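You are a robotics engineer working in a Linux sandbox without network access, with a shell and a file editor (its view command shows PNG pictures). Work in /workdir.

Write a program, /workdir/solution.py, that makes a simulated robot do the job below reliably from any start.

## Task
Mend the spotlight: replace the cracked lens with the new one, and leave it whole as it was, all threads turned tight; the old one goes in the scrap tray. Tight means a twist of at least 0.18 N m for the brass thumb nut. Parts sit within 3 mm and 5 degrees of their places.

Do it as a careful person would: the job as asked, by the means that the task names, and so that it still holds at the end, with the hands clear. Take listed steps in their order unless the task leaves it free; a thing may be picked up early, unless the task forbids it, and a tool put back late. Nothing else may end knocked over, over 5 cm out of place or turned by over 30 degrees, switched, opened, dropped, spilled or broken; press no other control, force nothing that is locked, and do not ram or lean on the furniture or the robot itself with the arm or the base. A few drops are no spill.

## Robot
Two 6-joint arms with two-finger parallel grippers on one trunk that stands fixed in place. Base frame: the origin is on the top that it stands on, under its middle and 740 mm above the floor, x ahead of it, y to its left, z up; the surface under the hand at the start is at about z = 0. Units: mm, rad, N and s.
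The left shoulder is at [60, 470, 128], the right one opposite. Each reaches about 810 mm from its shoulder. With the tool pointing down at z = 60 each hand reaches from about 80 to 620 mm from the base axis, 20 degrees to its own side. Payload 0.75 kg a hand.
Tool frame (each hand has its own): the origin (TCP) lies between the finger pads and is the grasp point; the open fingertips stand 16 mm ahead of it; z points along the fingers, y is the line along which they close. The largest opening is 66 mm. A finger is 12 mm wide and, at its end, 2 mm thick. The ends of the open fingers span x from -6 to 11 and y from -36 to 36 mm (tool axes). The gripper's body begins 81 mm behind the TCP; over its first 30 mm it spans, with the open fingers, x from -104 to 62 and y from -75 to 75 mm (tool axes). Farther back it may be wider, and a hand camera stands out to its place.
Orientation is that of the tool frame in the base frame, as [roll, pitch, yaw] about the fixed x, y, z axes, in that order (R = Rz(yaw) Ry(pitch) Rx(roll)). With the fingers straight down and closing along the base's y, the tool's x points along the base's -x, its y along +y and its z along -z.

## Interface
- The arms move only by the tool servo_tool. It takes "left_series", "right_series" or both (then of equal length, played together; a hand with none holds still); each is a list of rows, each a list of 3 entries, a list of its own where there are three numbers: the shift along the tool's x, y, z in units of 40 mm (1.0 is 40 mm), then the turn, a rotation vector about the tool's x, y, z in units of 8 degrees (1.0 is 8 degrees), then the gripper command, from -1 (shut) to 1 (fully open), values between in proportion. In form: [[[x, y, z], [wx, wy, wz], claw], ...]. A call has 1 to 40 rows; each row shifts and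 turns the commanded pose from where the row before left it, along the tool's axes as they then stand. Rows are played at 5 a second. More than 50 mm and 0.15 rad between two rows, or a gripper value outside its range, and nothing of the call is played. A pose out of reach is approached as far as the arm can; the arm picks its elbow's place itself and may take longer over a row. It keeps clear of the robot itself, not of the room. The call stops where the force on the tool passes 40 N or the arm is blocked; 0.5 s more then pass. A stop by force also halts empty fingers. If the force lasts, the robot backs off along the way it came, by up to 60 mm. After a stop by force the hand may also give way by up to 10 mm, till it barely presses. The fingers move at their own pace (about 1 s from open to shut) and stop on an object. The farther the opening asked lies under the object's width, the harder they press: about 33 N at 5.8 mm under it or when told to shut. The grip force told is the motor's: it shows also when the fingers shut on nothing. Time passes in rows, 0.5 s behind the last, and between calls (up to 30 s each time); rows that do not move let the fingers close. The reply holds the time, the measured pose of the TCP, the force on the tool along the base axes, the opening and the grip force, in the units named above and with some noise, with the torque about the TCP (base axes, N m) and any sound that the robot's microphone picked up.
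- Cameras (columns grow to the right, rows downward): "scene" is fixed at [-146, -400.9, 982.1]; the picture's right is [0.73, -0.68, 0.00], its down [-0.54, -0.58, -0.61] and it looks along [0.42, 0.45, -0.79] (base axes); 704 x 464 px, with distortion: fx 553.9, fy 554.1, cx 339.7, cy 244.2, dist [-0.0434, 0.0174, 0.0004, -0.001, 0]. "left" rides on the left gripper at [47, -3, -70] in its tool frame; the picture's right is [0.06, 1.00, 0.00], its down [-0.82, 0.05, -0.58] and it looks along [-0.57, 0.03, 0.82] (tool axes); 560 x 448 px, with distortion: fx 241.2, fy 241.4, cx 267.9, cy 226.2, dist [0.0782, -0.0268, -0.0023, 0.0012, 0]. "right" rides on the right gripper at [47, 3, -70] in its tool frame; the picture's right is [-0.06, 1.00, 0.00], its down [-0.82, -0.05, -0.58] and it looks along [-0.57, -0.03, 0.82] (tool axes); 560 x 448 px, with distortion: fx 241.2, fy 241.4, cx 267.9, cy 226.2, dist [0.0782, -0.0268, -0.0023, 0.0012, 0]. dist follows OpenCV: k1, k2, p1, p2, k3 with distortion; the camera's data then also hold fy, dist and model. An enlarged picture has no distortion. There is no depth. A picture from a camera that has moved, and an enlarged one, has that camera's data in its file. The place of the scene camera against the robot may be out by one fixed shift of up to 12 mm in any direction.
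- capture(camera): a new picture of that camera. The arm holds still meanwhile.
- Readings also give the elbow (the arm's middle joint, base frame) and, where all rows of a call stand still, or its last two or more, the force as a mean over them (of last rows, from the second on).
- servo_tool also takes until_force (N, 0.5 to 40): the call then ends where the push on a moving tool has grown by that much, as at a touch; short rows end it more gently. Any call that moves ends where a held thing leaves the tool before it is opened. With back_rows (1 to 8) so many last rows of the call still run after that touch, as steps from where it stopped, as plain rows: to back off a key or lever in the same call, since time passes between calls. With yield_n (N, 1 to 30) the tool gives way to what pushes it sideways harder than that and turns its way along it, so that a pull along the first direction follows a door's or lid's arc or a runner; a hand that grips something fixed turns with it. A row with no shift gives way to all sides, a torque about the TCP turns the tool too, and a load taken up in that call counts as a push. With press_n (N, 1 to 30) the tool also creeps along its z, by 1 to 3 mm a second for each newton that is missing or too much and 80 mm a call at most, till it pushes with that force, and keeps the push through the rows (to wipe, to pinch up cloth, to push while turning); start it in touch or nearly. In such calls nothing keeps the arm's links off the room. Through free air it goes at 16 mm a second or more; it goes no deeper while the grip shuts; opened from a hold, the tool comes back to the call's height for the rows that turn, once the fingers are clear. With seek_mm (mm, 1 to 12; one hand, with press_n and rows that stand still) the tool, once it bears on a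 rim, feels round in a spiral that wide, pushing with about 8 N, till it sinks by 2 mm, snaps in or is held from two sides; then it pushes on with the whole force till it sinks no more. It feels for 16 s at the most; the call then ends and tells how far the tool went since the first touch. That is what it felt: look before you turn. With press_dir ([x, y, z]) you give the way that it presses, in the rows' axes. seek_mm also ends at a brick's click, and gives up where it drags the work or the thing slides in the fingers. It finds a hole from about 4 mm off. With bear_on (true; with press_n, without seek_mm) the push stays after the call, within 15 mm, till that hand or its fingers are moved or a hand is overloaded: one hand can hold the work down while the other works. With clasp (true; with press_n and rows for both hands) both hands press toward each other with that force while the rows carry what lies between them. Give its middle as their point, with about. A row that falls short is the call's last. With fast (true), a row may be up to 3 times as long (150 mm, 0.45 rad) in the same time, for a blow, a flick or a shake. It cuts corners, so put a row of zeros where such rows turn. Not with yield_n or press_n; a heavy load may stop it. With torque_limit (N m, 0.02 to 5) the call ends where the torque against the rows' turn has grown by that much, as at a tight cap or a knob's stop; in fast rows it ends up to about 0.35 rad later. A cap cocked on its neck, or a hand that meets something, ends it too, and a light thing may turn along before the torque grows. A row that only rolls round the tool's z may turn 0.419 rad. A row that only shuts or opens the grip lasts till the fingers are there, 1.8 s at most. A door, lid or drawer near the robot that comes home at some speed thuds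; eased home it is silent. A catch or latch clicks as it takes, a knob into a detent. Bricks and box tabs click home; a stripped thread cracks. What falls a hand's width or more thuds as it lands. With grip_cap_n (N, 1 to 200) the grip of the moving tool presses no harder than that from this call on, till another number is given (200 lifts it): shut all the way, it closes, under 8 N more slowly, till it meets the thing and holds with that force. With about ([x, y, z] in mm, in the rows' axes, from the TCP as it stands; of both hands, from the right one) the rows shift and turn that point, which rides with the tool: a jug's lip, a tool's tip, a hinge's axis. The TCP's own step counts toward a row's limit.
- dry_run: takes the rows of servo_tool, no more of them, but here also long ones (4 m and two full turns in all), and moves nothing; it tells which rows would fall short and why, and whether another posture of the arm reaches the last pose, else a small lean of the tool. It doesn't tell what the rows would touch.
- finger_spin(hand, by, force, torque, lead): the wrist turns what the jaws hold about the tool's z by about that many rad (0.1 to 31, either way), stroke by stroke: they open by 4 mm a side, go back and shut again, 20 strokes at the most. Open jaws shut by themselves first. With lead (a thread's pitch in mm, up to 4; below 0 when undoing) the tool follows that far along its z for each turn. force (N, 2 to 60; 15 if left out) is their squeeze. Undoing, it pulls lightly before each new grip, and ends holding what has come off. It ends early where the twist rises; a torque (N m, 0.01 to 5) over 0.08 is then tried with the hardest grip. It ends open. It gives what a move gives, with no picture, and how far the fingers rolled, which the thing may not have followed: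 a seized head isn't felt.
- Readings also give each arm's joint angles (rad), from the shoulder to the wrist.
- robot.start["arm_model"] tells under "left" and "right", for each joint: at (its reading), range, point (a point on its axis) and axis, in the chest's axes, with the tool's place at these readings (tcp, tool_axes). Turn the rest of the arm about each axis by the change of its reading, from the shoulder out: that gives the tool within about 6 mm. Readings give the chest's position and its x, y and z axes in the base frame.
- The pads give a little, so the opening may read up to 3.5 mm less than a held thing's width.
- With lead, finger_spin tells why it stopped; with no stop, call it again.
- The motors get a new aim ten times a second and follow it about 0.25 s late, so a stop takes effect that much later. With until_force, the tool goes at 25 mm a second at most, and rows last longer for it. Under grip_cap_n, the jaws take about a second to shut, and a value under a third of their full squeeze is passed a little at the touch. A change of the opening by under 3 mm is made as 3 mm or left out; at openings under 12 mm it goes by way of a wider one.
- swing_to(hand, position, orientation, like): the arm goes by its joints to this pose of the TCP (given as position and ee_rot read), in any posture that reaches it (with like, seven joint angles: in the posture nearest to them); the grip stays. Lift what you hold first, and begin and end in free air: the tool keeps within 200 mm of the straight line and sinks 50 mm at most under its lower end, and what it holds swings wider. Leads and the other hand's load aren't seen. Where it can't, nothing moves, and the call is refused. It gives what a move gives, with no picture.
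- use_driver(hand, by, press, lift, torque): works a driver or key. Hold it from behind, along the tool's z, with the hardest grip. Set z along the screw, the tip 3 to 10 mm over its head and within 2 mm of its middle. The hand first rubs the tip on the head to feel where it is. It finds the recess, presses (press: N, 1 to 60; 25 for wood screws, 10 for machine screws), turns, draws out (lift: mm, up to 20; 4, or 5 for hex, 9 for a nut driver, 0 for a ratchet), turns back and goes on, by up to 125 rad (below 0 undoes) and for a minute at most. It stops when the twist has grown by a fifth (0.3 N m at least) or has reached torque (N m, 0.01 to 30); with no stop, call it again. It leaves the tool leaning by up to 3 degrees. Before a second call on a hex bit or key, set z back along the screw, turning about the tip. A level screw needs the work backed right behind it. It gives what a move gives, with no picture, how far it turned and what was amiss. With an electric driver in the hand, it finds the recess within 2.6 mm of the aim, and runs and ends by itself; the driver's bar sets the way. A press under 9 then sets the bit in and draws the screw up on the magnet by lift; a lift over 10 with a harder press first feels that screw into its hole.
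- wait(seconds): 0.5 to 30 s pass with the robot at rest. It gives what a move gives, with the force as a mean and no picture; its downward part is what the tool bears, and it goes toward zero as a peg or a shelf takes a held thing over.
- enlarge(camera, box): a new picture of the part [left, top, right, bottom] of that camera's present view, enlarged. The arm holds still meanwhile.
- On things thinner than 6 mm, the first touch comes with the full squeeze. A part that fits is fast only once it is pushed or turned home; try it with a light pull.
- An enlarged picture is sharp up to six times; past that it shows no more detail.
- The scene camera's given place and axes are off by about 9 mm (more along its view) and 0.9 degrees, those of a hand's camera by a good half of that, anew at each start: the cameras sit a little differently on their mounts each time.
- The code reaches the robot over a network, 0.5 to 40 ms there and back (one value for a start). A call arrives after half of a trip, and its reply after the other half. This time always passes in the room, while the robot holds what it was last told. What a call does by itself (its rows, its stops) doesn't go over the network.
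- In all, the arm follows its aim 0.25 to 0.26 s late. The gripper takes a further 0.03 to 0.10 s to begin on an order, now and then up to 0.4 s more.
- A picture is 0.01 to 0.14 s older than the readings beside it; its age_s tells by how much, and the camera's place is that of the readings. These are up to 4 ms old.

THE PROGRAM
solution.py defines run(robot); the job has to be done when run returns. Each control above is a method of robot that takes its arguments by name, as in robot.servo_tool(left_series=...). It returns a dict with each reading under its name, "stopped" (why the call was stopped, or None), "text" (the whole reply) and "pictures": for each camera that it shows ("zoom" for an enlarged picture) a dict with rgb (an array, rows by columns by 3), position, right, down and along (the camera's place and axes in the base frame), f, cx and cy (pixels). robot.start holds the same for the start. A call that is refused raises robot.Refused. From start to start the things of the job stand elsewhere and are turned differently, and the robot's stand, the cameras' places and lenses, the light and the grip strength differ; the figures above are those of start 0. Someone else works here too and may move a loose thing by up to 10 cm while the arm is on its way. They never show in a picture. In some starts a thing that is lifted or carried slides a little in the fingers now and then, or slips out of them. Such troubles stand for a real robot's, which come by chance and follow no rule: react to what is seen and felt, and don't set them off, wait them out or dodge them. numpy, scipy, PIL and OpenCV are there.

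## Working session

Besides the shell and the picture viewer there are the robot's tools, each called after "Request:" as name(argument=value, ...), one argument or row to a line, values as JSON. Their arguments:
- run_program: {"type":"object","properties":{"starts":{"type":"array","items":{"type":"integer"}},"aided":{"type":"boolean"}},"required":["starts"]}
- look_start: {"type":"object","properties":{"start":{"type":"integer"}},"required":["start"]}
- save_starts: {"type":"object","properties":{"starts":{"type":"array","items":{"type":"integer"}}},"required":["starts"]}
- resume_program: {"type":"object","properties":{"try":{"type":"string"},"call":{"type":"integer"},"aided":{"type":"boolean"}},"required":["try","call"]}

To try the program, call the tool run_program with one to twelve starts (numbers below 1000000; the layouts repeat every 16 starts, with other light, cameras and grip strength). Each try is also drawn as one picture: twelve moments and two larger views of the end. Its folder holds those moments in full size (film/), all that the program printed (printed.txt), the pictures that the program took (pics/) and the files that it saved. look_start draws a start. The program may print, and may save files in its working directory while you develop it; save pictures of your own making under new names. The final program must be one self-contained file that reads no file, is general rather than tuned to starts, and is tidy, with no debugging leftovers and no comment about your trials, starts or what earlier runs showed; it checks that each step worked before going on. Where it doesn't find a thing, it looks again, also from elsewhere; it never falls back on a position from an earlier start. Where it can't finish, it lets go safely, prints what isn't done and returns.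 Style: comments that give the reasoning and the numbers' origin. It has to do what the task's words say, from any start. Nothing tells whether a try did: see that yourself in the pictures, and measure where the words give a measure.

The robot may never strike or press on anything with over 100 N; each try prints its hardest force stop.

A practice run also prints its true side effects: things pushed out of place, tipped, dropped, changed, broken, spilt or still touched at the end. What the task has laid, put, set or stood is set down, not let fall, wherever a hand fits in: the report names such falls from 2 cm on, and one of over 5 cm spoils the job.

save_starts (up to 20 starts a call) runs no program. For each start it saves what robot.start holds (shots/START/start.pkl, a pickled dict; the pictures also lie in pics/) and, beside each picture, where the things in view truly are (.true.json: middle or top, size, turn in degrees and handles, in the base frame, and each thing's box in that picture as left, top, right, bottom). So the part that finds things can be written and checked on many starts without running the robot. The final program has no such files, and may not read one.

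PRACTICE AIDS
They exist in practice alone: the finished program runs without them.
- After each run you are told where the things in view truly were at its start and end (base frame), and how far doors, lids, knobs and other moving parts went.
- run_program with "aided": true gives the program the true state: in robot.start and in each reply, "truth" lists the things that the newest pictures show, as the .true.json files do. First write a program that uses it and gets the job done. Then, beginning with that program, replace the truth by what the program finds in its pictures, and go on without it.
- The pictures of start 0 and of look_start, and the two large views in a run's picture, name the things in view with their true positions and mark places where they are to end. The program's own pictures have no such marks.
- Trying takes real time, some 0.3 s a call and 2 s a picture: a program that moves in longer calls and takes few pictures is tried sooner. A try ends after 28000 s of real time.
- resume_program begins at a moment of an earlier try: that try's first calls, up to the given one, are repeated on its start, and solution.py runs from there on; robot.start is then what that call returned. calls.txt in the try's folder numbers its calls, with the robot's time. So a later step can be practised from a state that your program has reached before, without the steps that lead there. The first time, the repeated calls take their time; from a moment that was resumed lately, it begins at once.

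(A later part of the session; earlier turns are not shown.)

```bash
cd /workdir/dev; cat src/e_arm.py src/f_control.py
```

```text
# ---------------------------------------------------------------- an arm and its hand camera

JOINTS = [0, 1, 3, 4, 5, 6]     # of the seven readings, the third is no joint

# A finger's outline in the tool frame, y counted from half the opening.
TIP_NEAR, TIP_BACK, TIP_FAR = (8.2, 0., 17.1), (8., 1.5, 17.7), (-1.6, -.1, 17.)
ROOT_FAR, ROOT_BACK = (-15.4, 3.7, -20.), (13.6, 13.4, -10.)
TIP_PIVOT = np.array([0., 0., 10.])


def finger_points(points, width, side):
    return (np.array(points, float) + (0, width / 2, 0)) * (1, side, 1)


def finger_edges(width):
    lines = [(TIP_NEAR, TIP_FAR, .8), (TIP_FAR, ROOT_FAR, 1.3), (TIP_BACK, ROOT_BACK, 1.3)]
    return np.vstack([along(*finger_points([a, b], width, side), spacing)[1:-1]
                      for a, b, spacing in lines for side in SIDES])


def fit_fingers(picture, width):
    """Where the fingers are seen to be, in a picture whose pose is given in the tool frame."""
    edges = finger_edges(width)

    def fit_from(first):
        def edges_at(motion):
            shown = carried(motion @ first, edges)
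            return shown[picture.shows(shown[:, :3])]

        fit = fit_edges(picture, edges_at, apply(first, TIP_PIVOT), six(4., 2.), WIDE[1:])
        fit.motion = fit.motion @ first
        return fit

    # The camera sits some 5 mm off its given place, and more along its view.
    return max(map(fit_from, shift_search(picture, edges, 18)), key=lambda fit: fit.score)


def finger_mask(picture, width):
    """Marks what the fingers and their carriages cover of a hand camera's picture."""
    outline = [TIP_BACK, TIP_NEAR, TIP_FAR, ROOT_FAR, (-24, 5, -48), (-24, 5, -95), (-24, 70, -95), (17, 70, -26),
               (16.5, 19.5, -24)]
    for side in SIDES:
        corners = finger_points(outline, width, side)
        rim = np.linspace(corners, np.roll(corners, -1, 0), 8, axis=1).reshape(-1, 3)
        pixels = np.round(np.clip(picture.project(apply(picture.tool, rim)), -9999, 9999)).astype(np.int32)
        cv2.fillPoly(picture.free, [pixels], 0)
        cv2.polylines(picture.free, [pixels], True, 0, 7)


class Chain:
    """Forward and inverse kinematics from robot.start['arm_model']."""

    def __init__(self, start, side):
        model = start['arm_model'][side]
        self.at, self.range, self.point, axis = (np.array(model[k], float)[JOINTS]
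                                                 for k in ('at', 'range', 'point', 'axis'))
        self.axis = axis / np.linalg.norm(axis, axis=1, keepdims=True)
        self.chest = shift(*start['chest position'])
        u, _, v = np.linalg.svd(np.array(model['tool_axes']).T)
        self.tcp = frame(u @ v, model['tcp'])

    def forward(self, q):
        """The tool's pose, and each joint's axis and a point on it."""
        T, axes, points = self.chest, [], []
        for axis, point, angle in zip(self.axis, self.point, q - self.at):
            axes.append(T[:3, :3] @ axis)
            points.append(apply(T, point))
            R = rot(axis * angle)
            T = T @ frame(R, point - R @ point)
        return T @ self.tcp, np.array(axes), np.array(points)

    def jacobian(self, q, point=None):
        T, axes, points = self.forward(q)
        return np.c_[np.cross(axes, (T[:3, 3] if point is None else point) - points), axes].T

    def inverse(self, T, q):
        """Joint angles near q that reach T, or None."""
        for _ in range(30):
            error = gap(self.forward(q)[0], T)
            if np.abs(error[:3]).max() < .01 and np.abs(error[3:]).max() < 1e-4:
                return q
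            step = np.linalg.lstsq(self.jacobian(q), error, rcond=None)[0]
            q = q + step * min(1, .4 / np.abs(step).max())
        return None

    def weights(self, q):
        """Torque (N m) of the arm's weight at each joint, for links of about 0.8 kg each."""
        T, axes, points = self.forward(q)
        links = [(1, (points[1] + points[2]) / 2), (3, points[3]), (5, apply(T, (0, 0, -110)))]
        return np.array([sum(axes[j] @ np.cross(middle - points[j], -8e-3 * UP)
                             for last, middle in links if j <= last) for j in range(6)])



class Mishap(Exception):
    """A step went wrong and may be tried again."""


class Trouble(Exception):
    """The job can't be finished."""


# The arm's lengths are those of robot.start['arm_model'].
UPPER_ARM, FOREARM, HAND = 306., 300., 200.
REACH = UPPER_ARM + FOREARM - 16    # shoulder to wrist, with some left for corrections
NEAREST = 170.                      # shoulder to wrist, seen from above
WOUND = 2.8                         # rad that the wrist is rolled either way; its stops are at 3.05
OPEN = 66.
SPOT_PIVOT = np.array([0., 0., 150.])


class Arm:
    """One arm. Its readings come from the motors and are off by some mm and degrees, so it learns
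    its errors from pictures of the spotlight and of its own fingers. Poses called true include them."""

    # Likely size of the errors: joint zeros, sag (rad per N m), camera mount, spotlight's x, y and yaw.
    PRIOR = np.r_[np.array([.3, 1.5, 1.5, 2.5, 2.5, 2.5]) * DEG, [.004] * 4, six(6., .5), [30, 30, 10 * DEG]]

    def __init__(self, robot, side):
        self.robot, self.side = robot, side
        self.chain = Chain(robot.start, side)
        self.shoulder = self.chain.forward(self.chain.at)[2][1]
        self.errors, self.spot_guess, self.sightings = np.zeros(19), np.eye(4), []
        self.origin = np.eye(4)
        self.claw, self.load, self.gripped = 1., None, 0.
        self.take(robot.start)
        self.aim = self.read.copy()     # the commanded pose, in the readings' terms
        self.home = self.tool
        self.view = Picture(robot.start['pictures'][side])
        self.told_mount = inv(self.read) @ self.view.pose
        self.table = table_chroma(self.view)
        self.prepare(self.place(self.view))

    # -- readings

    def take(self, reply):
        self.reply = reply
        self.read = self.origin @ frame(Rotation.from_euler('xyz', reply[self.side + '_ee_rot']).as_matrix(),
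                                        reply[self.side + '_position'])
        # Joint angles and pose are both rounded; together they are finer than either.
        q = np.array(reply[self.side + '_joint angles'])[JOINTS]
        J = self.chain.jacobian(q)
        JW = J.T / six(.1, .04) ** 2
        self.q = q + np.linalg.solve(JW @ J + np.eye(6) / 6e-4 ** 2, JW @ gap(self.chain.forward(q)[0], self.read))
        self.width = reply[self.side + '_width']
        self.force, self.moment = (np.array(reply[self.side + k]) for k in ('_wrist_force', '_moment'))

    def slack(self, weights):
        return self.errors[:6] + np.r_[0, self.errors[6:10], 0] * weights

    def tool_at(self, q):
        return self.chain.forward(q + self.slack(self.chain.weights(q)))[0]

    @property
    def tool(self):
        return self.tool_at(self.q)

    @property
    def height(self):
        return self.tool[2, 3]

    @property
    def mount(self):
        return moved(self.told_mount, self.errors[10:16])

    @property
    def spot(self):
        x, y, yaw = self.errors[16:]
        return moved(self.spot_guess, np.array([x, y, 0, 0, 0, yaw]))

    def bearing(self, point):
        """The yaw at which the wrist is unrolled over that point."""
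        return np.arctan2(point[1] - self.shoulder[1], point[0] - self.shoulder[0])

    def rolled(self, point, roll):
        return hand_down(*point, self.bearing(point) - roll)

    def posture(self, poses):
        """For tool poses: the wrist, the elbow, the wrist's roll, and the mm left before the arm gets
        to one of its limits. The roll grows as the tool turns clockwise, seen from above."""
        ahead, across = poses[:, :3, 2], poses[:, :3, 1]
        wrist = poses[:, :3, 3] - HAND * ahead
        length = np.linalg.norm(wrist - self.shoulder, axis=1, keepdims=True)
        out = (wrist - self.shoulder) / length
        up = UP - out * out[:, 2:]
        up /= np.linalg.norm(up, axis=1, keepdims=True) + 1e-9
        run = (length ** 2 + UPPER_ARM ** 2 - FOREARM ** 2) / (2 * length)
        elbow = self.shoulder + run * out + np.sqrt(np.maximum(UPPER_ARM ** 2 - run ** 2, 0)) * up
        hinge = np.cross(wrist - elbow, ahead)
        bend = np.arctan2(np.linalg.norm(hinge, axis=1), ((wrist - elbow) * ahead).sum(1))
        roll = np.arctan2((np.cross(hinge, across) * ahead).sum(1), (hinge * across).sum(1))
        # The wrist bends by 2.2 rad at most. Nearly straight or bent back, it would spin the forearm.
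        twist = np.arctan2(np.hypot(hinge[:, 2], (hinge * out).sum(1)), (hinge * np.cross(UP, out)).sum(1))
        leeway = np.min([2.5 * (REACH - length[:, 0]), np.linalg.norm((wrist - self.shoulder)[:, :2], axis=1) - NEAREST,
                         200 * (WOUND + .05 - abs(roll)), 500 * (2.14 - bend), 150 * (bend - .5), 60 * (2 - twist)], 0)
        return wrist, elbow, roll, leeway

    def roll_at(self, pose):
        return self.posture(pose[None])[2][0]

    def reaches(self, pose):
        return self.posture(pose[None])[3][0] > 0

    # -- calibration

    def learn(self, picture, seen, fit, on_arm):
        """Adds a sighting (the pose seen of the spotlight's or the fingers' pivot) and solves anew."""
        floor = six(.25, (.15, .25, .1)) if on_arm else six(.05, .1)     # what the models leave unexplained
        spread = np.linalg.inv(fit.information + np.diag(six(30., 20.) ** -2)) + np.diag(floor ** 2)
        self.sightings.append((picture.q if on_arm else None, self.chain.weights(picture.q),
                               inv(picture.pose) @ seen, np.linalg.inv(spread)))
        for _ in range(3):
            A = np.diag(self.PRIOR ** -2.)
            b = -A @ self.errors
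            for sighting in self.sightings:
                miss, J = self.miss(*sighting[:3])
                weight = sighting[3] / max(1., np.sqrt(miss @ sighting[3] @ miss) / 4)     # outliers count less
                A += J.T @ weight @ J
                b -= J.T @ weight @ miss
            self.errors += np.linalg.solve(A, b)

    def miss(self, q, weights, seen):
        """How far a sighting lies from where it should, and how that changes with the errors."""
        J = np.zeros((6, 19))
        if q is None:
            tool, expected = np.eye(4), shift(*TIP_PIVOT)
        else:
            q = q + self.slack(weights)
            tool, expected = self.chain.forward(q)[0], self.spot @ shift(*SPOT_PIVOT)
            J[:, :6] = self.chain.jacobian(q, expected[:3, 3])
            J[:, 6:10] = J[:, 1:5] * weights[1:5]
            J[(0, 1, 5), (16, 17, 18)] = -1
        camera, axes = tool @ self.mount, tool[:3, :3]
        J[:3, 10:13] = J[3:, 13:16] = axes
        J[:3, 13:16] = np.cross(axes.T, expected[:3, 3] - camera[:3, 3]).T
        return gap(expected, camera @ seen), J

    def adopt(self, spot):
        """Shifts this arm's world so that the spotlight stands where the other arm has it."""
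        motion = spot @ inv(self.spot)
        self.origin, self.chain.chest, self.aim = (motion @ T for T in (self.origin, self.chain.chest, self.aim))
        self.shoulder, self.spot_guess, self.errors[16:] = apply(motion, self.shoulder), spot, 0
        self.take(self.reply)

    def learn_fingers(self):
        """The fingers' edges tie the camera to the tool."""
        picture = self.look(apply(self.tool, finger_edges(self.width)[:, :3]), 45)
        picture.pose, picture.free[:] = self.mount, 1
        fit = fit_fingers(picture, self.width)
        log('fingers', self.side, fit, gap(shift(*TIP_PIVOT), fit.motion @ shift(*TIP_PIVOT)) * KK)  #D
        keep('fingers', picture, S=fit.motion, width=self.width)  #D
        if fit.score > .8:
            self.learn(picture, fit.motion @ shift(*TIP_PIVOT), fit, False)
        return fit.score > .8

    # -- pictures

    def look(self, points=None, margin=10):
        """A picture of the hand camera, enlarged round the world points if there are any."""
        self.take(self.robot.wait(seconds=.5))      # the picture is older than the readings
        if points is not None:
            box = self.view.box(apply(self.view.pose @ inv(self.tool @ self.mount), points), margin)
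            return self.prepare(self.place(Picture(self.robot.enlarge(camera=self.side, box=box)['pictures']['zoom'])))
        picture = self.prepare(self.place(Picture(self.robot.capture(camera=self.side)['pictures'][self.side])))
        if self.load:
            picture.hide(apply(self.tool @ self.load.held, self.load.outline))
        return picture

    def place(self, picture):
        picture.q = self.q if picture.q is None else picture.q
        picture.tool = self.tool_at(picture.q)
        picture.pose = picture.tool @ self.mount
        return picture

    def prepare(self, picture):
        finger_mask(picture, self.width)
        picture.tint = chroma(picture) - self.table
        return picture

    # -- motion

    def play(self, aims, step=25., turn=.12, **options):
        """Sends the command straight through the aims, step mm or turn rad a row at most.
        False if one of the options ended the call."""
        rows = []
        for aim in aims:
            way = gap(self.aim, aim)
            count = int(np.ceil(max(1, np.linalg.norm(way[:3]) / step, np.linalg.norm(way[3:]) / turn)))
            for _ in range(count):
                ahead = moved(self.aim, way / count)
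                local = inv(self.aim) @ ahead
                rows.append([(local[:3, 3] / 40).tolist(), (rotvec(local[:3, :3]) / (8 * DEG)).tolist(), self.claw])
                self.aim = ahead
        for first in range(0, len(rows), 40):
            self.take(self.robot.servo_tool(**{self.side + '_series': rows[first:first + 40]}, **options))
            if self.reply['stopped']:
                self.aim = self.read.copy()
            if self.load and self.width < max(self.gripped - 7, self.gripped / 2):
                part, self.load = self.load, None
                part.lose(self.tool @ part.held)
                raise Mishap(f'the {part.name} has left the fingers')
            if self.reply['stopped']:
                if not options:
                    raise Mishap('a move was stopped: ' + str(self.reply['stopped']))
                return False
        return True

    def go(self, poses, step=25.):
        """Moves through true poses; friction leaves it a few mm off the last."""
        aims, q = [], self.q
        for pose in poses:
            q = self.chain.inverse(pose, q)
            if q is None:
                raise Mishap('a pose is out of reach')
            aims.append(self.chain.forward(q - self.slack(self.chain.weights(q)))[0])
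        self.play(aims, step)
        # The command itself is never told. Friction pulls now this way, now that, so on average the
        # arm comes to rest on it.
        self.aim = moved(self.aim, .2 * gap(self.aim, self.read))

    def nudge(self, way, step=4., **options):
        """Shifts the command by a world shift, and a turn if there is one."""
        return self.play([moved(self.aim, np.r_[way, np.zeros(6 - len(way))])], step, **options)

    def glide(self, pose, stages=(.5, .65, 1.)):
        """Goes ahead to a true pose in stages, each making up for most of what it is off to the side.
        Joints that stick follow small corrections only while they are on the move anyway."""
        for share in stages:
            way = gap(self.tool, pose)
            ahead = pose[:3, 2] * (way[:3] @ pose[:3, 2])
            self.nudge(np.r_[share * ahead + .8 * (way[:3] - ahead), .7 * way[3:]], 5.)
        return gap(self.tool, pose)

    def sink(self, floor, step=2.5):
        """Goes on down till the tool bears on something; False if it gets to floor without that."""
        stalled = 0.
        while self.height > floor:
            before = self.height
            self.nudge(-step * UP)
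            stalled = max(0., stalled + step - 1.5 * (before - self.height))
            log('      sink', self.tool[:3, 3], round(stalled, 1), self.force)  #D
            # Friction alone reads up to about 5 N; each mm of stall presses with some 3 N.
            if self.force[2] > 20 or stalled > (1.5 if self.force[2] > 9 else 4 if self.force[2] > 5 else 8):
                return True
        return False

    def rise(self, height, step=8.):
        self.nudge(max(0., height - self.height) * UP, step)

    def roll(self, angle, way=(0, 0, 0), turn=.4, **options):
        """Rolls about the tool's z, clockwise from above if positive, while shifting by way."""
        return self.play([shift(*np.multiply(way, k / 2)) @ self.aim @ upright(0, 0, 0, angle * k / 2)
                          for k in (1, 2)], 25., turn, **options)

    def grip(self, width, **options):
        self.claw = float(np.clip(2 * width / OPEN - 1, -1, 1))
        self.play([self.aim], **options)
```

```bash
cd /workdir/dev; cat src/g_room.py src/g_turning.py src/d_search.py src/c_parts.py
```

```text
# ---------------------------------------------------------------- free space

MARGIN = 25.        # mm kept from things where there is room: a moving arm is up to 15 mm off its way
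NEVER = 100.        # the cost of what can't be done


def hand_spheres(width):
    """Spheres that make up a hand with that opening: x, y, z in the tool frame, the radius, and how high
    the middle has to stay over the table."""
    fingers = [(x, side * (width / 2 + y), z, r) for side in SIDES for x, y, z, r in
               ((3, 2, 12, 5), (1, 5, -4, 9), (-1, 10, -25, 14), (-3, 14, -50, 19), (-3, 18, -70, 20))]
    rail = [(x, y, -98, 17) for x in (-18, 5, 28) for y in (-58, -29, 0, 29, 58)]
    cameras = [(-50, 0, -106, 25), (-80, 0, -106, 25), (-80, 0, -135, 25), (46, 0, -75, 17), (46, 0, -97, 17)]
    spheres = np.array(fingers + rail + cameras + [(0, 0, z, 38) for z in (-135, -170, -HAND)], float)
    return np.c_[spheres, spheres[:, 3] + 3 + .07 * (12 - spheres[:, 2])]       # 4 degrees of doubt


def load_spheres(part, held, height=15.):
    """Points on the outline of a held part, as spheres of no size."""
    points = apply(held, part.outline[::4])
    return np.c_[points, np.tile((0, height), (len(points), 1))]


def placed(spheres, poses):
    return poses[:, None, :3, 3] + spheres[:, :3] @ poses[:, :3, :3].transpose(0, 2, 1)


class Room:
    """How high things stand on the top. A line of sight that ends on the bare table is free all
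    the way; what no picture has shown to be free counts as taken."""

    CELL, FAR = 5., 70.
    TALL = 290.     # nothing on the top is higher than the leaflet's stand

    def __init__(self):
        self.cells = grid(np.arange(-100, 760, self.CELL), np.arange(-680, 620, self.CELL))
        self.forget()

    def forget(self):
        self.heights = np.full(self.cells.shape[:2], self.TALL)

    def carve(self, picture, doubt=1):
        """doubt: the pixels by which the camera's pose may be off."""
        table = ndimage.binary_closing(is_table(picture), iterations=2)       # specks and scratches
        table = ndimage.binary_erosion(table & (picture.free > 0), iterations=doubt + 1)
        for z in (0, 10, 20, 32, 46, 62, 80, 100, 120, 140, 165, 190, 215, 240, 265):
            open_to = self.heights > z
            points = self.cells[open_to] + z * UP
            free = picture.shows(points) & picture.sample(table, points)
            self.heights[open_to] = np.where(free, z, self.heights[open_to])

    def covered(self, pose, half_x, half_y):
        x, y, _ = np.moveaxis(apply(inv(pose), self.cells + pose[2, 3] * UP), -1, 0)
        return (abs(x) < half_x) & (abs(y) < half_y)

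    def lift_out(self, part):
        """Takes a loose part, with the low shadow that it leaves in the pictures, out of the map."""
        near = self.covered(part.pose, *(part.size[:2] / 2 + 20))
        self.heights[near & (self.heights < part.size[2] + 30)] = 0

    def index(self, points):
        cells = np.round((points - self.cells[0, 0]) / self.CELL).astype(int)
        return tuple(np.moveaxis(np.clip(cells, 0, np.array(self.cells.shape[:2] + (79,)) - 1), -1, 0))

    def furnish(self, things):
        """Works out each point's distance to the map and to things, a list of (part, pose)."""
        heights = self.heights.copy()
        for part, pose in things:
            if part.stands(pose):
                heights[self.covered(pose, *(part.size[:2] / 2 + 8))] = 0     # its model is better than the map
        heights = ndimage.grey_opening(heights, 3)      # what is this thin is only a gap between the views
        for part, pose in things:
            near, sky = np.linalg.norm((self.cells - pose[:3, 3])[..., :2], axis=2) < 110, 1e5
            tops = sky * (1 - first_hit([(part.solids, pose)], pose[:3, 3] + sky * UP, self.cells[near]))
            heights[near] = np.maximum(heights[near], np.round(tops, 1))
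            points = apply(pose, part.outline)
            np.maximum.at(heights, self.index(points)[:2], points[:, 2])
        self.level = heights
        flat = np.stack([cv2.distanceTransform((heights <= max(z - self.CELL / 2, 0)).astype(np.uint8), cv2.DIST_L2, 5)
                         for z in np.arange(79) * self.CELL], -1)
        flat = (np.minimum(flat, self.FAR / self.CELL) * self.CELL) ** 2
        squares = flat.copy()
        for k in range(1, int(self.FAR / self.CELL)):
            np.minimum(squares[..., k:], flat[..., :-k] + (k * self.CELL) ** 2, out=squares[..., k:])
        self.distance = np.sqrt(squares) - np.maximum(0, heights[..., None] - np.arange(79) * self.CELL)

    def strangers(self, picture):
        """What a picture shows where the map has the table bare and in view: each patch's points."""
        eye = picture.pose[:3, 3]
        odd = picture.shows(self.cells) & picture.sample(is_object(picture), self.cells)
        for z in np.arange(0, min(eye[2], self.TALL), 8):
            odd[odd] = self.distance[self.index(self.cells[odd] + (eye - self.cells[odd]) * z / eye[2])] > 6
        labels, count = ndimage.label(ndimage.binary_closing(ndimage.binary_opening(odd, np.ones((2, 2))), iterations=2))
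        return [self.cells[labels == k + 1] for k in range(count)]

    def clearance(self, arm, poses, spheres):
        """For each tool pose, the least distance of the hand and the forearm to anything. It falls
        below zero inside things, and also where the pose gets too low or out of reach."""
        poses = np.asarray(poses)
        points = placed(spheres, poses)
        hand = (self.distance[self.index(points)] - spheres[:, 3]).min(1)
        wrist, elbow, _, leeway = arm.posture(poses)
        forearm = self.distance[self.index(np.linspace(wrist, elbow, 10, axis=1)[:, 1:7])].min(1) - 35
        return np.min([hand, forearm, MARGIN + leeway, MARGIN + 8 * (points[..., 2] - spheres[:, 4]).min(1)], axis=0)

    def route(self, arm, goal, spheres):
        """Tool poses to the goal, and the clearance of each, the present pose first.

        A way runs through three corners (x, y, z, roll, lean). Its cost is its length, each mm counting
        more the farther it comes within the margin of anything. The plain ways, straight or up, across
        and down, are tried first; if the best is tight, the best few are varied at random, ever less.
        """
        def state_of(pose):
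            level, roll = rot(-lean_of(pose)) @ pose[:3, :3], arm.roll_at(pose)
            turn = wrap(arm.bearing(pose[:3, 3]) - np.arctan2(-level[0, 1], level[1, 1]) - roll)
            return np.r_[pose[:3, 3], roll + turn, lean_of(pose)[:2]]

        a, b = state_of(arm.tool), state_of(goal)
        sweep = np.array([1, 1, 1, 100, 200, 200])      # mm that the hand's corners go for a unit of each
        low = np.min([a, b, (-np.inf, -np.inf, np.inf, -WOUND, -.25, -.25)], axis=0)
        high = np.max([a, b, (np.inf, np.inf, 370, WOUND, .25, .25)], axis=0)

        def spread(corners, count):
            """Poses at equal steps along each way, and the ways' lengths."""
            ways = np.array([[a, *way, b] for way in corners])
            runs = np.cumsum(np.linalg.norm(np.diff(ways, axis=1, prepend=ways[:, :1]) * sweep, axis=2) + 1e-6, axis=1)
            states = np.vstack([np.array([np.interp(np.linspace(0, run[-1], count), run, c) for c in way.T]).T
                                for way, run in zip(ways, runs)])
            bearing = np.arctan2(states[:, 1] - arm.shoulder[1], states[:, 0] - arm.shoulder[0])
            turn = (Rotation.from_rotvec(np.pad(states[:, 4:], ((0, 0), (0, 1))))
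                    * Rotation.from_rotvec((bearing - states[:, 3])[:, None] * UP))
            poses = np.tile(np.eye(4), (len(states), 1, 1))
            poses[:, :3, :3], poses[:, :3, 3] = turn.as_matrix() @ hand_down(0, 0, 0)[:3, :3], states[:, :3]
            return poses, runs[:, -1]

        def cost(corners):
            poses, lengths = spread(corners, 36)
            tight = np.maximum(0, MARGIN - self.clearance(arm, poses, spheres)).reshape(-1, 36)
            return lengths * (1 + .1 * (tight ** 2).mean(1)), tight.max(1)

        corners = np.array([np.linspace(a, b, 5)[1:4]] * 25)
        corners[1:, 0], corners[1:, 2] = a, b
        corners[1:, :, 2] = np.maximum(corners[1:, :, 2], np.linspace(low[2], high[2], 24)[:, None])
        corners[1::2, 1, 4:] = 0
        costs, tight = cost(corners)
        ends = max(0, MARGIN - self.clearance(arm, [arm.tool, goal], spheres).min())
        chance = np.random.default_rng(0)
        for width in np.geomspace(90, 8, 16) if tight[costs.argmin()] > ends + 4 else ():
            best = np.argsort(costs)[:10]
            changes = (chance.normal(size=(80, 3, 6)) * (chance.random((80, 3, 1)) < .5)
                       + chance.normal(size=(80, 1, 6)) * (chance.random((80, 1, 1)) < .4))
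            varied = np.clip(np.repeat(corners[best], 8, 0) + changes * width * (1, 1, .7, .01, 1e-3, 1e-3), low, high)
            corners, costs, tight = (np.concatenate([old[best], new])
                                     for old, new in zip((corners, costs, tight), (varied, *cost(varied))))
        best = corners[[costs.argmin()]]
        poses = spread(best, int(spread(best, 2)[1][0] / 11.5) + 2)[0]
        return poses, self.clearance(arm, poses, spheres)


# ---------------------------------------------------------------- turning a fallen part upright

PAD = shift(3, 0, 11)       # the middle of the pads' ends in the tool frame


def opening_for(width):
    return min(OPEN, width + 20)


def standoff(part, hold):
    """How far back from a hold the fingertips are 14 mm short of the part."""
    points = apply(inv(hold), part.outline)
    return 17.5 + 14 - points[abs(points[:, 0]) < 20, 2].min()


def strain(tools, taking=False):
    """How awkward tool poses are: about 1 for a lean of 45 degrees, and over NEVER where the hand gets too near
    the table. When it takes something its camera, which is turned 35 degrees toward -x, should look down."""
    spheres = hand_spheres(OPEN)
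    low = (placed(spheres, tools)[..., 2] < spheres[:, 4]).any(1)
    lean, view = (np.degrees(np.arccos(np.clip(-tools[:, 2, :3] @ axis, -1, 1))) for axis in (UP, (-.57, 0, .82)))
    return NEVER * (low | (lean > 65)) + (lean / 45) ** 2 + taking * (view / 75) ** 2


class Turning:
    """The ways to hold a part, as tool poses in its frame. The hand's body lets it lean by 44 degrees one way
    and 53 the other, so a part that lies on its back is set down on its edge in between."""

    def __init__(self, part):
        self.rests = np.array([rest @ turned(z=turn) for rest in part.rests for turn in (0, 180)])
        ways = []
        for rank, (pinch, width) in enumerate(part.pinches):
            spheres = hand_spheres(opening_for(width))
            for turn, angle, flip in itertools.product((0, 180), range(0, 360, 10), (0, 180)):
                hold = turned(z=turn) @ pinch @ turned(y=angle) @ turned(z=flip) @ inv(PAD)
                if (cdist(apply(hold, spheres[:, :3]), part.outline).min(1) > spheres[:, 3] - 1.5).all():
                    ways.append((hold, width, rank))
        self.holds, self.widths, ranks = map(np.array, zip(*ways))
        laying, taking = (np.array([strain(rest @ self.holds, flag) for rest in self.rests]) for flag in (False, True))
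        # From each rest the cheapest way to upright is worked out backward. A new grip counts 3.
        self.left_to_do = np.where(self.rests[:, 2, 2] > .99, 0, NEVER)
        for _ in range(4):
            self.after = (laying + self.left_to_do[:, None]).min(0) + .15 * ranks
            self.left_to_do = np.minimum(self.left_to_do, 3 + (taking + self.after).min(1))
        self.next_hold = self.holds[(taking + self.after).argmin(1)]


# ---------------------------------------------------------------- finding things by colour and outline

def grid(xs, ys, z=0.):
    """Points [i, j] at xs[i], ys[j]."""
    return np.stack(np.broadcast_arrays(np.asarray(xs)[:, None], np.asarray(ys)[None], z), -1).astype(float)


def chroma(picture):
    """Log of red and of blue over green: shadows leave it alone and a colour cast only shifts it."""
    colour = np.log(cv2.GaussianBlur(picture.smooth, (0, 0), 1.) + 3)
    return colour[..., [0, 2]] - colour[..., [1]]


def table_chroma(picture):
    """The commonest colour among the greener part of the top in front of the robot."""
    points = grid(np.arange(40, 600, 12), np.arange(-560, 560, 12)).reshape(-1, 3)
    values = picture.sample(chroma(picture), points[picture.shows(points)])
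    values = values[values.sum(1) <= np.percentile(values.sum(1), 60)]
    near = np.linalg.norm(values[::5, None] - values, axis=2) < .06
    return values[near[near.sum(1).argmax()]].mean(0)


# Each of these marks the pixels of one kind. tint is the chroma less the table's: about (.3, .15) for
# what is grey, black or white, with much less blue for yellow and brown, and over 1 in red for the tray.

def is_table(picture):
    return np.linalg.norm(picture.tint, axis=2) < .14


def is_object(picture):
    return ~is_table(picture) & ~is_red(picture)


def is_red(picture):
    return picture.tint[..., 0] > .9


def is_bright(picture):
    red = picture.smooth[..., 0]
    return is_object(picture) & (red > 1.3 * np.percentile(red[is_table(picture)], 75))


def is_brass(picture):
    """Yellow, or so bright that no colour is left. The cracked lens's brown comes to 0.7."""
    return is_bright(picture) | (picture.tint @ (1, -1) > .8) & ~is_red(picture)


def outline_search(picture, part, z, middle, reach):
    """Likely poses of a part that stands at height z, best first, as (score, pose).

    The picture is laid flat at the height of the part's face. A score of 1 means that the face has the
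    part's colour all over, and a band round it nowhere.
    """
    cell = max(2., part.radius / 30)
    half = int((part.radius + 12) / cell) + 1
    span = np.arange(-int(reach / cell) - half, int(reach / cell) + half + 1) * cell
    points = grid(middle[0] + span, middle[1] + span, z + part.face_z)
    evidence = np.where(picture.sample(part.colour(picture), points), 1, -1) * picture.shows(points)
    local = grid(*[np.arange(-half, half + 1) * cell] * 2)
    yaws = [0.] if part.round else np.arange(-90, 90, 5) * DEG
    scores = []
    for yaw in yaws:
        face = part.face(*np.moveaxis(apply(upright(0, 0, 0, -yaw), local)[..., :2], -1, 0))
        ring = ndimage.binary_dilation(face, iterations=round(10 / cell)) & ~ndimage.binary_dilation(face)
        scores.append(cv2.filter2D(evidence.astype(np.float32), -1, (face / face.sum() - ring / ring.sum()) / 2,
                                   borderType=cv2.BORDER_CONSTANT))
    best, turn = np.max(scores, 0), np.argmax(scores, 0)
    peaks = (best == ndimage.maximum_filter(best, 15)) & (best > .25)
    peaks &= np.hypot(span[:, None], span) <= reach
    found = [(best[i, j], upright(*points[i, j, :2], z, yaws[turn[i, j]])) for i, j in np.argwhere(peaks)]
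    return best_of(found, 12)


def disc(radius):
    return lambda x, y: np.hypot(x, y) < radius


def oblong(half_x, half_y, bore=-1.):
    return lambda x, y: (abs(x) < half_x) & (abs(y) < half_y) & (np.hypot(x, y) > bore)


class Part:
    """A thing of the job.

    face(x, y) marks the level face, face_z above its underside, by which it is looked for.
    To be fitted it is gripped where it is width wide, with the TCP grip_z above its underside and
    turned by grip_yaw (None: any way). seat is its pose in the spotlight, and depth how far it sinks
    there from where it could first catch. tipped lists the turns from upright to the other ways in which
    it can lie, and pinches the places where it can then be gripped: (a pose that closes along y, width).
    """

    def __init__(self, name, solids, size, face, face_z, colour=is_object, width=0., grip_z=0., grip_yaw=None,
                 seat=None, depth=0., tipped=(), pinches=()):
        self.name, self.solids, self.size = name, solids, np.array(size, float)
        self.face, self.face_z, self.colour = face, face_z, colour
        self.width, self.grip_z, self.grip_yaw, self.pinches = width, grip_z, grip_yaw, pinches
        self.seat, self.depth, self.seated = seat, depth, seat is not None
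        self.round = size[0] == size[1]
        self.radius = size[0] / 2 if self.round else np.hypot(size[0], size[1]) / 2
        self.outline = np.vstack([apply(solid.pose, solid.edges(np.zeros(3))[:, :3]) for solid in solids])
        self.rests = np.array([np.eye(4)] + [raised(turn, -self.bottom(turn)) for turn in tipped])
        self.pose = self.held = None        # where it lies loose, or where it is in the tool frame
        self.last = None                    # where it went missing

    def corners(self, pose):
        return apply(pose, list(itertools.product(*[(-s / 2, s / 2) for s in self.size[:2]], (0, self.size[2]))))

    def middle(self, pose):
        return apply(pose, (0, 0, self.face_z))

    def centre(self, pose):
        return apply(pose, (0, 0, self.size[2] / 2))

    def bottom(self, pose):
        return apply(pose, self.outline)[:, 2].min()

    def lies(self):
        """The ways in which it can lie on a level, turned in steps that an edge fit can bridge."""
        yaws = np.arange(0, 360, 15 if self.round else 10)
        return np.array([turned(z=yaw) @ rest for rest in self.rests
                         for yaw in (yaws if abs(rest[2, 2]) < .99 else [0] if self.round else yaws[yaws < 180])])

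    def leans(self):
        """The ways in which it can lean on something. A half turn about its z changes nothing."""
        tilts = [turned(y=tilt) @ turned(z=spin) for tilt in range(18, 180, 18) for spin in
                 np.linspace(0, 180, 1 if self.round else round(10 * np.sin(tilt * DEG)), endpoint=False)]
        return np.array([turned(z=yaw) @ raised(tilt, -self.bottom(tilt)) for tilt in tilts for yaw in range(0, 360, 10)])

    def stands(self, pose):
        """Whether that is upright on the table."""
        return tilt_of(pose) < 8 and pose[2, 3] < 10

    def lose(self, pose):
        self.last, self.pose, self.seated = pose, None, False

# ---------------------------------------------------------------- the spotlight's parts
# Sizes are measured from pictures. Each part's origin is the middle of its underside, the body's lies
# on the table, and the studs stand on the y axis.

SIDES = (-1, 1)
STUD_Y, STUD_TOP = 60., 164.
DECK_Z, SEAT_TOP, SHADE_Z, NUT_Z = 125., 131., 148., 152.
TRAY_FLOOR = 4.
THREAD_TOP, PITCH = 158., 1.        # above the thread the stud is a plain pilot; M6

BODY = [Plate((-42.5, -75, 116.8), (42.5, 75, DECK_Z), 1.1),
        Block((-39, -84.4, 0), (39, 84.4, 4), spacing=8),       # foot plate
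        Block((-40, -54, 10), (40, 54, 117), spacing=0),        # housing
        Block((-12, -66, 4), (12, 66, 95), spacing=0),          # yoke
        Tube(31, DECK_Z, SEAT_TOP, bore=27.6, spacing=4),       # the lens's seat
        Tube(19.85, DECK_Z, DECK_Z + .1, spacing=6)]            # reflector
for stud in (shift(y=-STUD_Y), shift(y=STUD_Y)):
    BODY += [Tube(3, DECK_Z, STUD_TOP - 2.4, pose=stud, spacing=2),
             Tube(2, STUD_TOP - .01, STUD_TOP, pose=stud, spacing=1)]

LENS = [Tube(26, 1.2, 16.6)] + [Tube(25, z, z + .1, bore=22.9, spacing=4) for z in (0, 17.8)]     # with bevelled rims

STUD_HOLES = [(0, side * STUD_Y, 3.95) for side in SIDES]
RETAINER = [Block((-27.75, -73.1, 18), (27.75, 73.1, 23), [(0, 0, 21.05)] + STUD_HOLES, spacing=4)]
RETAINER += [Block((-27.75, side * 47.2, 0), (27.75, side * 73.1, 18)) for side in SIDES]

SHADE = [Plate((-27.9, -73.1, 0), (27.9, 73.1, 4), .25, [(0, 0, 22)] + STUD_HOLES)]
for half in (upright(0, 0), upright(0, 0, 0, np.pi)):       # a long flap, a short one and a hinge pin
    SHADE += [Block((-.95, -28.8, 0), (.95, 28.8, 47.3), pose=half @ frame(rot((0, .249, 0)), (26.1, 0, 6))),
              Block((-19.85, 25.6, 4), (19.85, 28, 29.4), pose=half),
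              Tube(.5, -19.7, 19.7, pose=half @ frame(rot((np.pi / 2, 0, 0)), (25.2, 0, 7.25)), spacing=5)]

NUT = [Tube(13, 6, 16.9, spacing=2.5), Tube(7.6, 0, 6), Tube(3.33, -.05, 16.95, spacing=2)]     # head, foot, bore

TRAY = [Block(side * np.array(a), side * np.array(b), pose=shift(z=15), spacing=4) for side in SIDES       # its walls
        for a, b in (((57, -75, -15), (60, 75, 15)), ((-60, 72, -15), (60, 75, 15)))]
```

```bash
cd /workdir; ls runs | tail -5; grep -n "no free way" runs/030*/log.txt | head -3; grep -n -B14 "no free way" runs/030*/log.txt | grep -v sink | head -40 | cut -c1-260
```

```text
029_start52
029_start53
029_start54
029_start55
030_start36
811:[1313 1856.2] MISHAP the left hand has no free way
814:[1321 1863.9] MISHAP the left hand has no free way
817:[1329 1871.3] MISHAP the left hand has no free way
797-[1300 1843.7]   measure new lens 0.78 3 [ 0.08  0.25 -0.96  0.14 -0.08 -0.36]
798-[1300 1843.7]       pic 187 measure new lens
799-[1300 1843.7]   judge 0.003 0.06
800-[1300 1843.7]   held [5.89 0.08 5.23] tilt 150.0 w 50.8
808-[1309 1851.4]   down new lens [ 1.02 -0.39 -0.49 -0.62  0.29  0.29] tilt 90
809-[1312 1854.8]   move new lens left cost 2.6 room 19 tilt 90 lean [ 34.74 -19.83] pinch [ 0.  0. 12.] 52
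810-[1313 1856.2]   travel left [199.33  67.7   48.36] -> [152.87 -16.07  73.39] roll 0.72 n 36 top 76 min -10 [25, 31, 32, 29, 29, 26, 23, 23, 23, 20, 17, 18, 19, 18, 20, 22, 28, 7]
811:[1313 1856.2] MISHAP the left hand has no free way
812-[1320 1862.5]   move new lens left cost 2.6 room 19 tilt 90 lean [ 34.74 -19.83] pinch [ 0.  0. 12.] 52
813-[1321 1863.9]   travel left [218.9  101.84  70.54] -> [152.87 -16.07  73.39] roll 0.72 n 34 top 73 min -10 [32, 32, 32, 32, 32, 32, 32, 31, 26, 23, 18, 16, 18, 16, 20, 24, 16]
814:[1321 1863.9] MISHAP the left hand has no free way
815-[1328 1870.1]   move new lens left cost 2.6 room 19 tilt 90 lean [ 34.74 -19.83] pinch [ 0.  0. 12.] 52
816-[1329 1871.3]   travel left [238.01 135.86  94.3 ] -> [152.87 -16.07  73.39] roll 0.72 n 36 top 94 min -10 [32, 32, 32, 32, 32, 32, 32, 32, 32, 32, 31, 23, 17, 22, 22, 18, 22, 17]
817:[1329 1871.3] MISHAP the left hand has no free way
818-[1336 1877.7]   move new lens left cost 2.6 room 19 tilt 90 lean [ 34.74 -19.83] pinch [ 0.  0. 12.] 52
819-[1337 1878.9]   travel left [254.96 170.62 114.38] -> [152.87 -16.07  73.39] roll 0.72 n 38 top 114 min -10 [29, 32, 32, 32, 32, 32, 32, 32, 32, 32, 32, 32, 30, 24, 19, 24, 24, 25, 17]
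820:[1337 1878.9] MISHAP the left hand has no free way
821-[1344 1885.0]   move new lens left cost 2.6 room 19 tilt 90 lean [ 34.74 -19.83] pinch [ 0.  0. 12.] 52
822-[1345 1886.3]   travel left [273.65 204.79 134.97] -> [152.87 -16.07  73.39] roll 0.72 n 40 top 135 min -10 [23, 27, 27, 32, 32, 32, 32, 32, 32, 32, 32, 32, 32, 28, 23, 24, 26, 22, 25, 17]
823:[1345 1886.3] MISHAP the left hand has no free way
824-[1352 1892.3]   move new lens left cost 2.6 room 19 tilt 90 lean [ 34.74 -19.83] pinch [ 0.  0. 12.] 52
825-[1353 1893.7]   travel left [293.91 238.77 157.52] -> [152.87 -16.07  73.39] roll 0.72 n 42 top 158 min -10 [13, 16, 18, 26, 26, 32, 32, 32, 32, 32, 32, 32, 32, 32, 32, 25, 22, 26, 28, 24, 18]
826:[1353 1893.7] MISHAP the left hand has no free way
827-[1359 1897.8]   move new lens left cost 2.6 room 19 tilt 90 lean [ 34.74 -19.83] pinch [ 0.  0. 12.] 52
828-[1360 1899.3]   travel left [294.53 238.82 158.53] -> [152.87 -16.07  73.39] roll 0.72 n 42 top 159 min -10 [13, 16, 18, 26, 26, 32, 32, 32, 32, 32, 32, 32, 32, 32, 32, 25, 22, 26, 28, 24, 17]
829:[1360 1899.3] MISHAP the left hand has no free way
830-[1366 1903.6]   move new lens left cost 2.6 room 19 tilt 90 lean [ 34.74 -19.83] pinch [ 0.  0. 12.] 52
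831-[1367 1905.0]   travel left [294.94 238.92 158.92] -> [152.87 -16.07  73.39] roll 0.72 n 42 top 159 min -10 [13, 16, 18, 26, 27, 32, 32, 32, 32, 32, 32, 32, 32, 32, 32, 25, 22, 26, 28, 24, 18]
832:[1367 1905.0] MISHAP the left hand has no free way
833-[1373 1909.4]   move new lens left cost 2.6 room 19 tilt 90 lean [ 34.74 -19.83] pinch [ 0.  0. 12.] 52
834-[1374 1910.7]   travel left [295.18 239.1  159.32] -> [152.87 -16.07  73.39] roll 0.72 n 42 top 159 min -10 [13, 16, 18, 26, 27, 32, 32, 32, 32, 32, 32, 32, 32, 32, 32, 25, 22, 26, 28, 24, 18]
835:[1374 1910.7] MISHAP the left hand has no free way
836-[1380 1915.0]   move new lens left cost 2.6 room 19 tilt 90 lean [ 34.74 -19.83] pinch [ 0.  0. 12.] 52
837-[1381 1916.4]   travel left [295.37 239.16 159.85] -> [152.87 -16.07  73.39] roll 0.72 n 42 top 160 min -10 [13, 16, 18, 26, 27, 32, 32, 32, 32, 32, 32, 32, 32, 32, 32, 25, 22, 26, 28, 24, 18]
838:[1381 1916.4] MISHAP the left hand has no free way
839:[1381 1916.4] TROUBLE the left hand has no free way
```

```bash
cd /workdir/dev; cat devtools.py; cat y5.py; cat y6.py; cat y7.py
```

```text
import pickle, os, time, copy
np.set_printoptions(precision=2,suppress=True,linewidth=250)
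LOGF=None;PICS=[];NOW=[0,0.]
KK=np.array([1,1,1,57.3,57.3,57.3])
def log(*a):
    global LOGF
    if LOGF is None: LOGF=open('log.txt','w')
    print(f'[{NOW[0]:4d} {NOW[1]:6.1f}]',*a,file=LOGF,flush=True)
def names(things):
    N={id(globals()[n]):n for n in('BODY','LENS','RETAINER','SHADE','NUT','TRAY')}
    return [(N[id(s)],p) for s,p in things]
def keep(tag,p,**k):
    for n in('things','others'):
        if n in k:k[n]=names(k[n])
    d=dict(tag=tag,rgb=cv2.imencode('.png',p.rgb)[1],f=p.f,centre=p.centre,dist=p.dist,pose=p.pose,tool=p.tool,q=p.q,free=np.packbits(p.free),call=NOW[0],**k)
    pickle.dump(d,open(f'k{len(PICS):03d}.pkl','wb'));log('      pic',len(PICS),tag);PICS.append(tag)
def state(a,tag=''):
    r=a.reply;s=a.side;log(tag,'tool',a.tool[:3,3],'lean',lean_of(a.tool)[:2]/DEG,'aim-read',gap(a.read,a.aim)[[0,1,2,5]]*KK[[0,1,2,5]],'F',a.force,'M',a.moment,'w',a.width,r[s+'_grip_force'],r['stopped'] or '')
def brief(r):
    return ' | '.join(l for l in r['text'].split('\n') if not l.startswith(('left_','chest','right_','right joints')))
class Rec:
    """Counts calls, so that a try can be resumed from a checkpoint."""
    def __init__(s,robot,base=None):
        s.robot=robot;s.n=0;s.start=robot.start;s.Refused=robot.Refused;s.now=robot.start
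        if base: s.start=pickle.load(open(base+'/start.pkl','rb'))
        pickle.dump(dict(s.start),open('start.pkl','wb'))
    def __getattr__(s,name):
        def f(**k):
            r=getattr(s.robot,name)(**k);s.n+=1;NOW[:]=s.n,r.get('time',NOW[1])
            if r.get('stopped') or 'sound' in r['text'] or 'heard' in r['text']: log('  #',name,{a:b for a,b in k.items() if 'series' not in a},brief(r))
            return r
        return f
SKIP=('turning','outline','robot','reply','chain','view','load','face','colour','solids','room','right','left','body','tray','old_lens','new_lens','retainer','shade','nuts','parts','cells','distance','level')
def plain(o): return {k:v for k,v in o.__dict__.items() if k not in SKIP}
def checkpoint(j,name):
    log('CHECKPOINT',name,'call',j.robot.n)
    P=j.parts+[j.tray]
    pickle.dump(dict(n=j.robot.n,job=plain(j),room=plain(j.room),parts=[plain(p) for p in P],arms=[(plain(a),P.index(a.load) if a.load else None,a.reply) for a in(j.right,j.left)]),open(name+'.ck','wb'))
def restore(robot,base,name):
    base='/workdir/runs/'+base;R=Rec(robot,base);j=Job(R);d=pickle.load(open(f'{base}/{name}.ck','rb'));P=j.parts+[j.tray]
    j.__dict__.update(d['job']);j.room.__dict__.update(d['room'])
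    for p,v in zip(P,d['parts']):p.__dict__.update({k:v[k] for k in v if k in('pose','held','seated','last') or k not in p.__dict__})
    for a,(v,l,r) in zip((j.right,j.left),d['arms']):a.__dict__.update(v);a.chain.chest=a.origin@a.chain.chest;a.load=None if l is None else P[l];a.take(R.now if a.side+'_position' in R.now else r)
    R.n=d['n'];return j
def where(j,w):
    r=j.robot.capture(camera='scene');log('TRUTH',[(t['name'],t['centre'],t['yaw'],t['tilt']) for t in r.get('truth',[]) if w in t['name'] and 'centre' in t])
def savemap(j,name):
    j.furnish();cv2.imwrite(name+'.png',cv2.resize(cv2.applyColorMap(np.clip(j.room.level[::-1,::-1]*.85,0,255).astype(np.uint8),cv2.COLORMAP_JET),None,fx=3,fy=3,interpolation=cv2.INTER_NEAREST))
def truth(j,part):
    r=j.robot.capture(camera='scene');w={'right nut':'nut','left nut':'nut'}.get(part.name,part.name)
    log('TRUTH',[(t['name'],t['centre'],t['yaw'],t.get('tilt')) for t in r.get('truth',[]) if w in t['name'] and 'centre' in t],'believed',None if part.pose is None else (part.centre(part.pose),round(tilt_of(part.pose))))
def tip(j,part,k):
    """puts a part into rest k, by the planner run backward"""
    old=j.turning[part];T=copy.copy(old);j.turning[part]=T
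    laying,taking=(np.array([strain(rest@T.holds,flag) for rest in T.rests]) for flag in(False,True))
    T.left_to_do=np.where(np.arange(len(T.rests))//2==k,0,NEVER)
    for _ in range(4):
        T.after=(laying+T.left_to_do[:,None]).min(0);T.left_to_do=np.minimum(T.left_to_do,3+(taking+T.after).min(1))
    T.next_hold=T.holds[(taking+T.after).argmin(1)]
    try:
        for _ in range(5):
            if part.pose is None:j.search(part)
            if min(np.linalg.norm(part.pose[2,:3]-T.rests[2*k+i][2,:3]) for i in(0,1))<.15 or (part.round and abs(part.pose[2,2]-T.rests[2*k][2,2])<.1):break
            cost,room,part.pose,hold,width=j.moving_hold(j.right,part);log('  tipmove',round(cost,1),round(room))
            j.pick(j.right,part,hold,width);j.lay_down(j.right)
    finally:j.turning[part]=old


# practice only: lets held parts fall at random moments
_play=Arm.play;_DROP=dict(rng=None,n=0,rows=0,job=None)
HAZARD,MAXDROPS=1/140,4
def play(self,aims,step=25.,turn=.12,**options):
    D=_DROP
    if D['rng'] is None:D['rng']=np.random.default_rng(int(abs(self.robot.start['pictures']['scene']['rgb'].astype(np.int64).sum())))
    if self.load and not options and D['n']<MAXDROPS and self.claw<-.9:
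        cur=self.aim;done=[]
        for aim in aims:
            way=gap(cur,aim);count=int(np.ceil(max(1,np.linalg.norm(way[:3])/step,np.linalg.norm(way[3:])/turn)))
            for k in range(count):
                cur=moved(cur,way/count);done.append(cur);D['rows']+=1
                if D['rng'].random()<HAZARD:
                    _play(self,done,step*1.01,turn*1.01);D['n']+=1;part=self.load;P=self.tool@part.held
                    self.claw=float(np.clip(2*(self.gripped+12)/OPEN-1,-1,1));_play(self,[self.aim,self.aim]);self.claw=-1.
                    r=self.robot.wait(seconds=1.5);r=self.robot.capture(camera='scene');w='nut' if 'nut' in part.name else part.name
                    log('DROP',part.name,'from',P[:3,3]-D['job'].spot[:3,3],'->',[(np.round(np.array(t['centre'])-D['job'].spot[:3,3]).tolist(),t['yaw'],t.get('tilt')) for t in r.get('truth',[]) if w in t['name'] and 'centre' in t])
                    return _play(self,[self.aim,self.aim])
    return _play(self,aims,step,turn,**options)
Arm.play=play
def run(robot):
    robot=Rec(robot);job=_DROP['job']=Job(robot);work(job,job.steps());log('ROWS',_DROP['rows'])


# practice only: drops parts onto all sorts of things and has them recovered
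def drop(j,part,rng):
    arm=j.right;j.take(part)
    for _ in range(20):
        targets=[(p,q) for p,q in j.known()]
        p,q=targets[rng.integers(len(targets))];a=rng.uniform(0,6.28)
        xy=q[:2,3]+rng.uniform(.3,1.3)*(min(p.size[:2])/2+(0 if rng.random()<.6 else 50))*np.array([np.cos(a),np.sin(a)])
        j.furnish();goal=None
        for z in np.arange(rng.uniform(60,200),330,15):
            g=arm.rolled((*xy,z),rng.uniform(-1.5,1.5))@turned(y=rng.uniform(-12,12))
            if j.room.clearance(arm,[g],j.spheres(arm))[0]>14:goal=g;break
        if goal is not None:break
    j.travel(arm,goal);P=arm.tool@part.held
    arm.claw=float(np.clip(2*(arm.gripped+12)/OPEN-1,-1,1));arm.play([arm.aim]*2);arm.load=None;part.lose(P);arm.grip(0)
    j.robot.wait(seconds=1.5);r=j.robot.capture(camera='scene');w='nut' if 'nut' in part.name else part.name
    log('DROP',part.name,'over',p.name,P[:3,3].round(),'->',[(t['centre'],t['yaw'],t.get('tilt')) for t in r.get('truth',[]) if w in t['name'] and 'centre' in t])
    j.back_off(arm)
def run(robot):
    j=restore(robot,BASE,CK);rng=np.random.default_rng(SEED);ok=0
    for n in range(COUNT):
        part=eval(PARTS[n%len(PARTS)])
        try:
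            j.persist(lambda p:drop(j,p,rng),part);checkpoint(j,f'd{n}')
            j.persist(j.park,part);truth(j,part);ok+=1
        except Trouble as e:
            log('TROUBLE',e);PARTS[n%len(PARTS)]=PARTS[(n+1)%len(PARTS)]
    log('END',ok,'of',COUNT);print('recovered',ok,'of',COUNT)
BASE,CK,SEED,COUNT='028_start36','s6',1,16
PARTS=['j.retainer','j.nuts[0]','j.shade','j.new_lens','j.retainer','j.nuts[1]','j.shade','j.nuts[0]']
```

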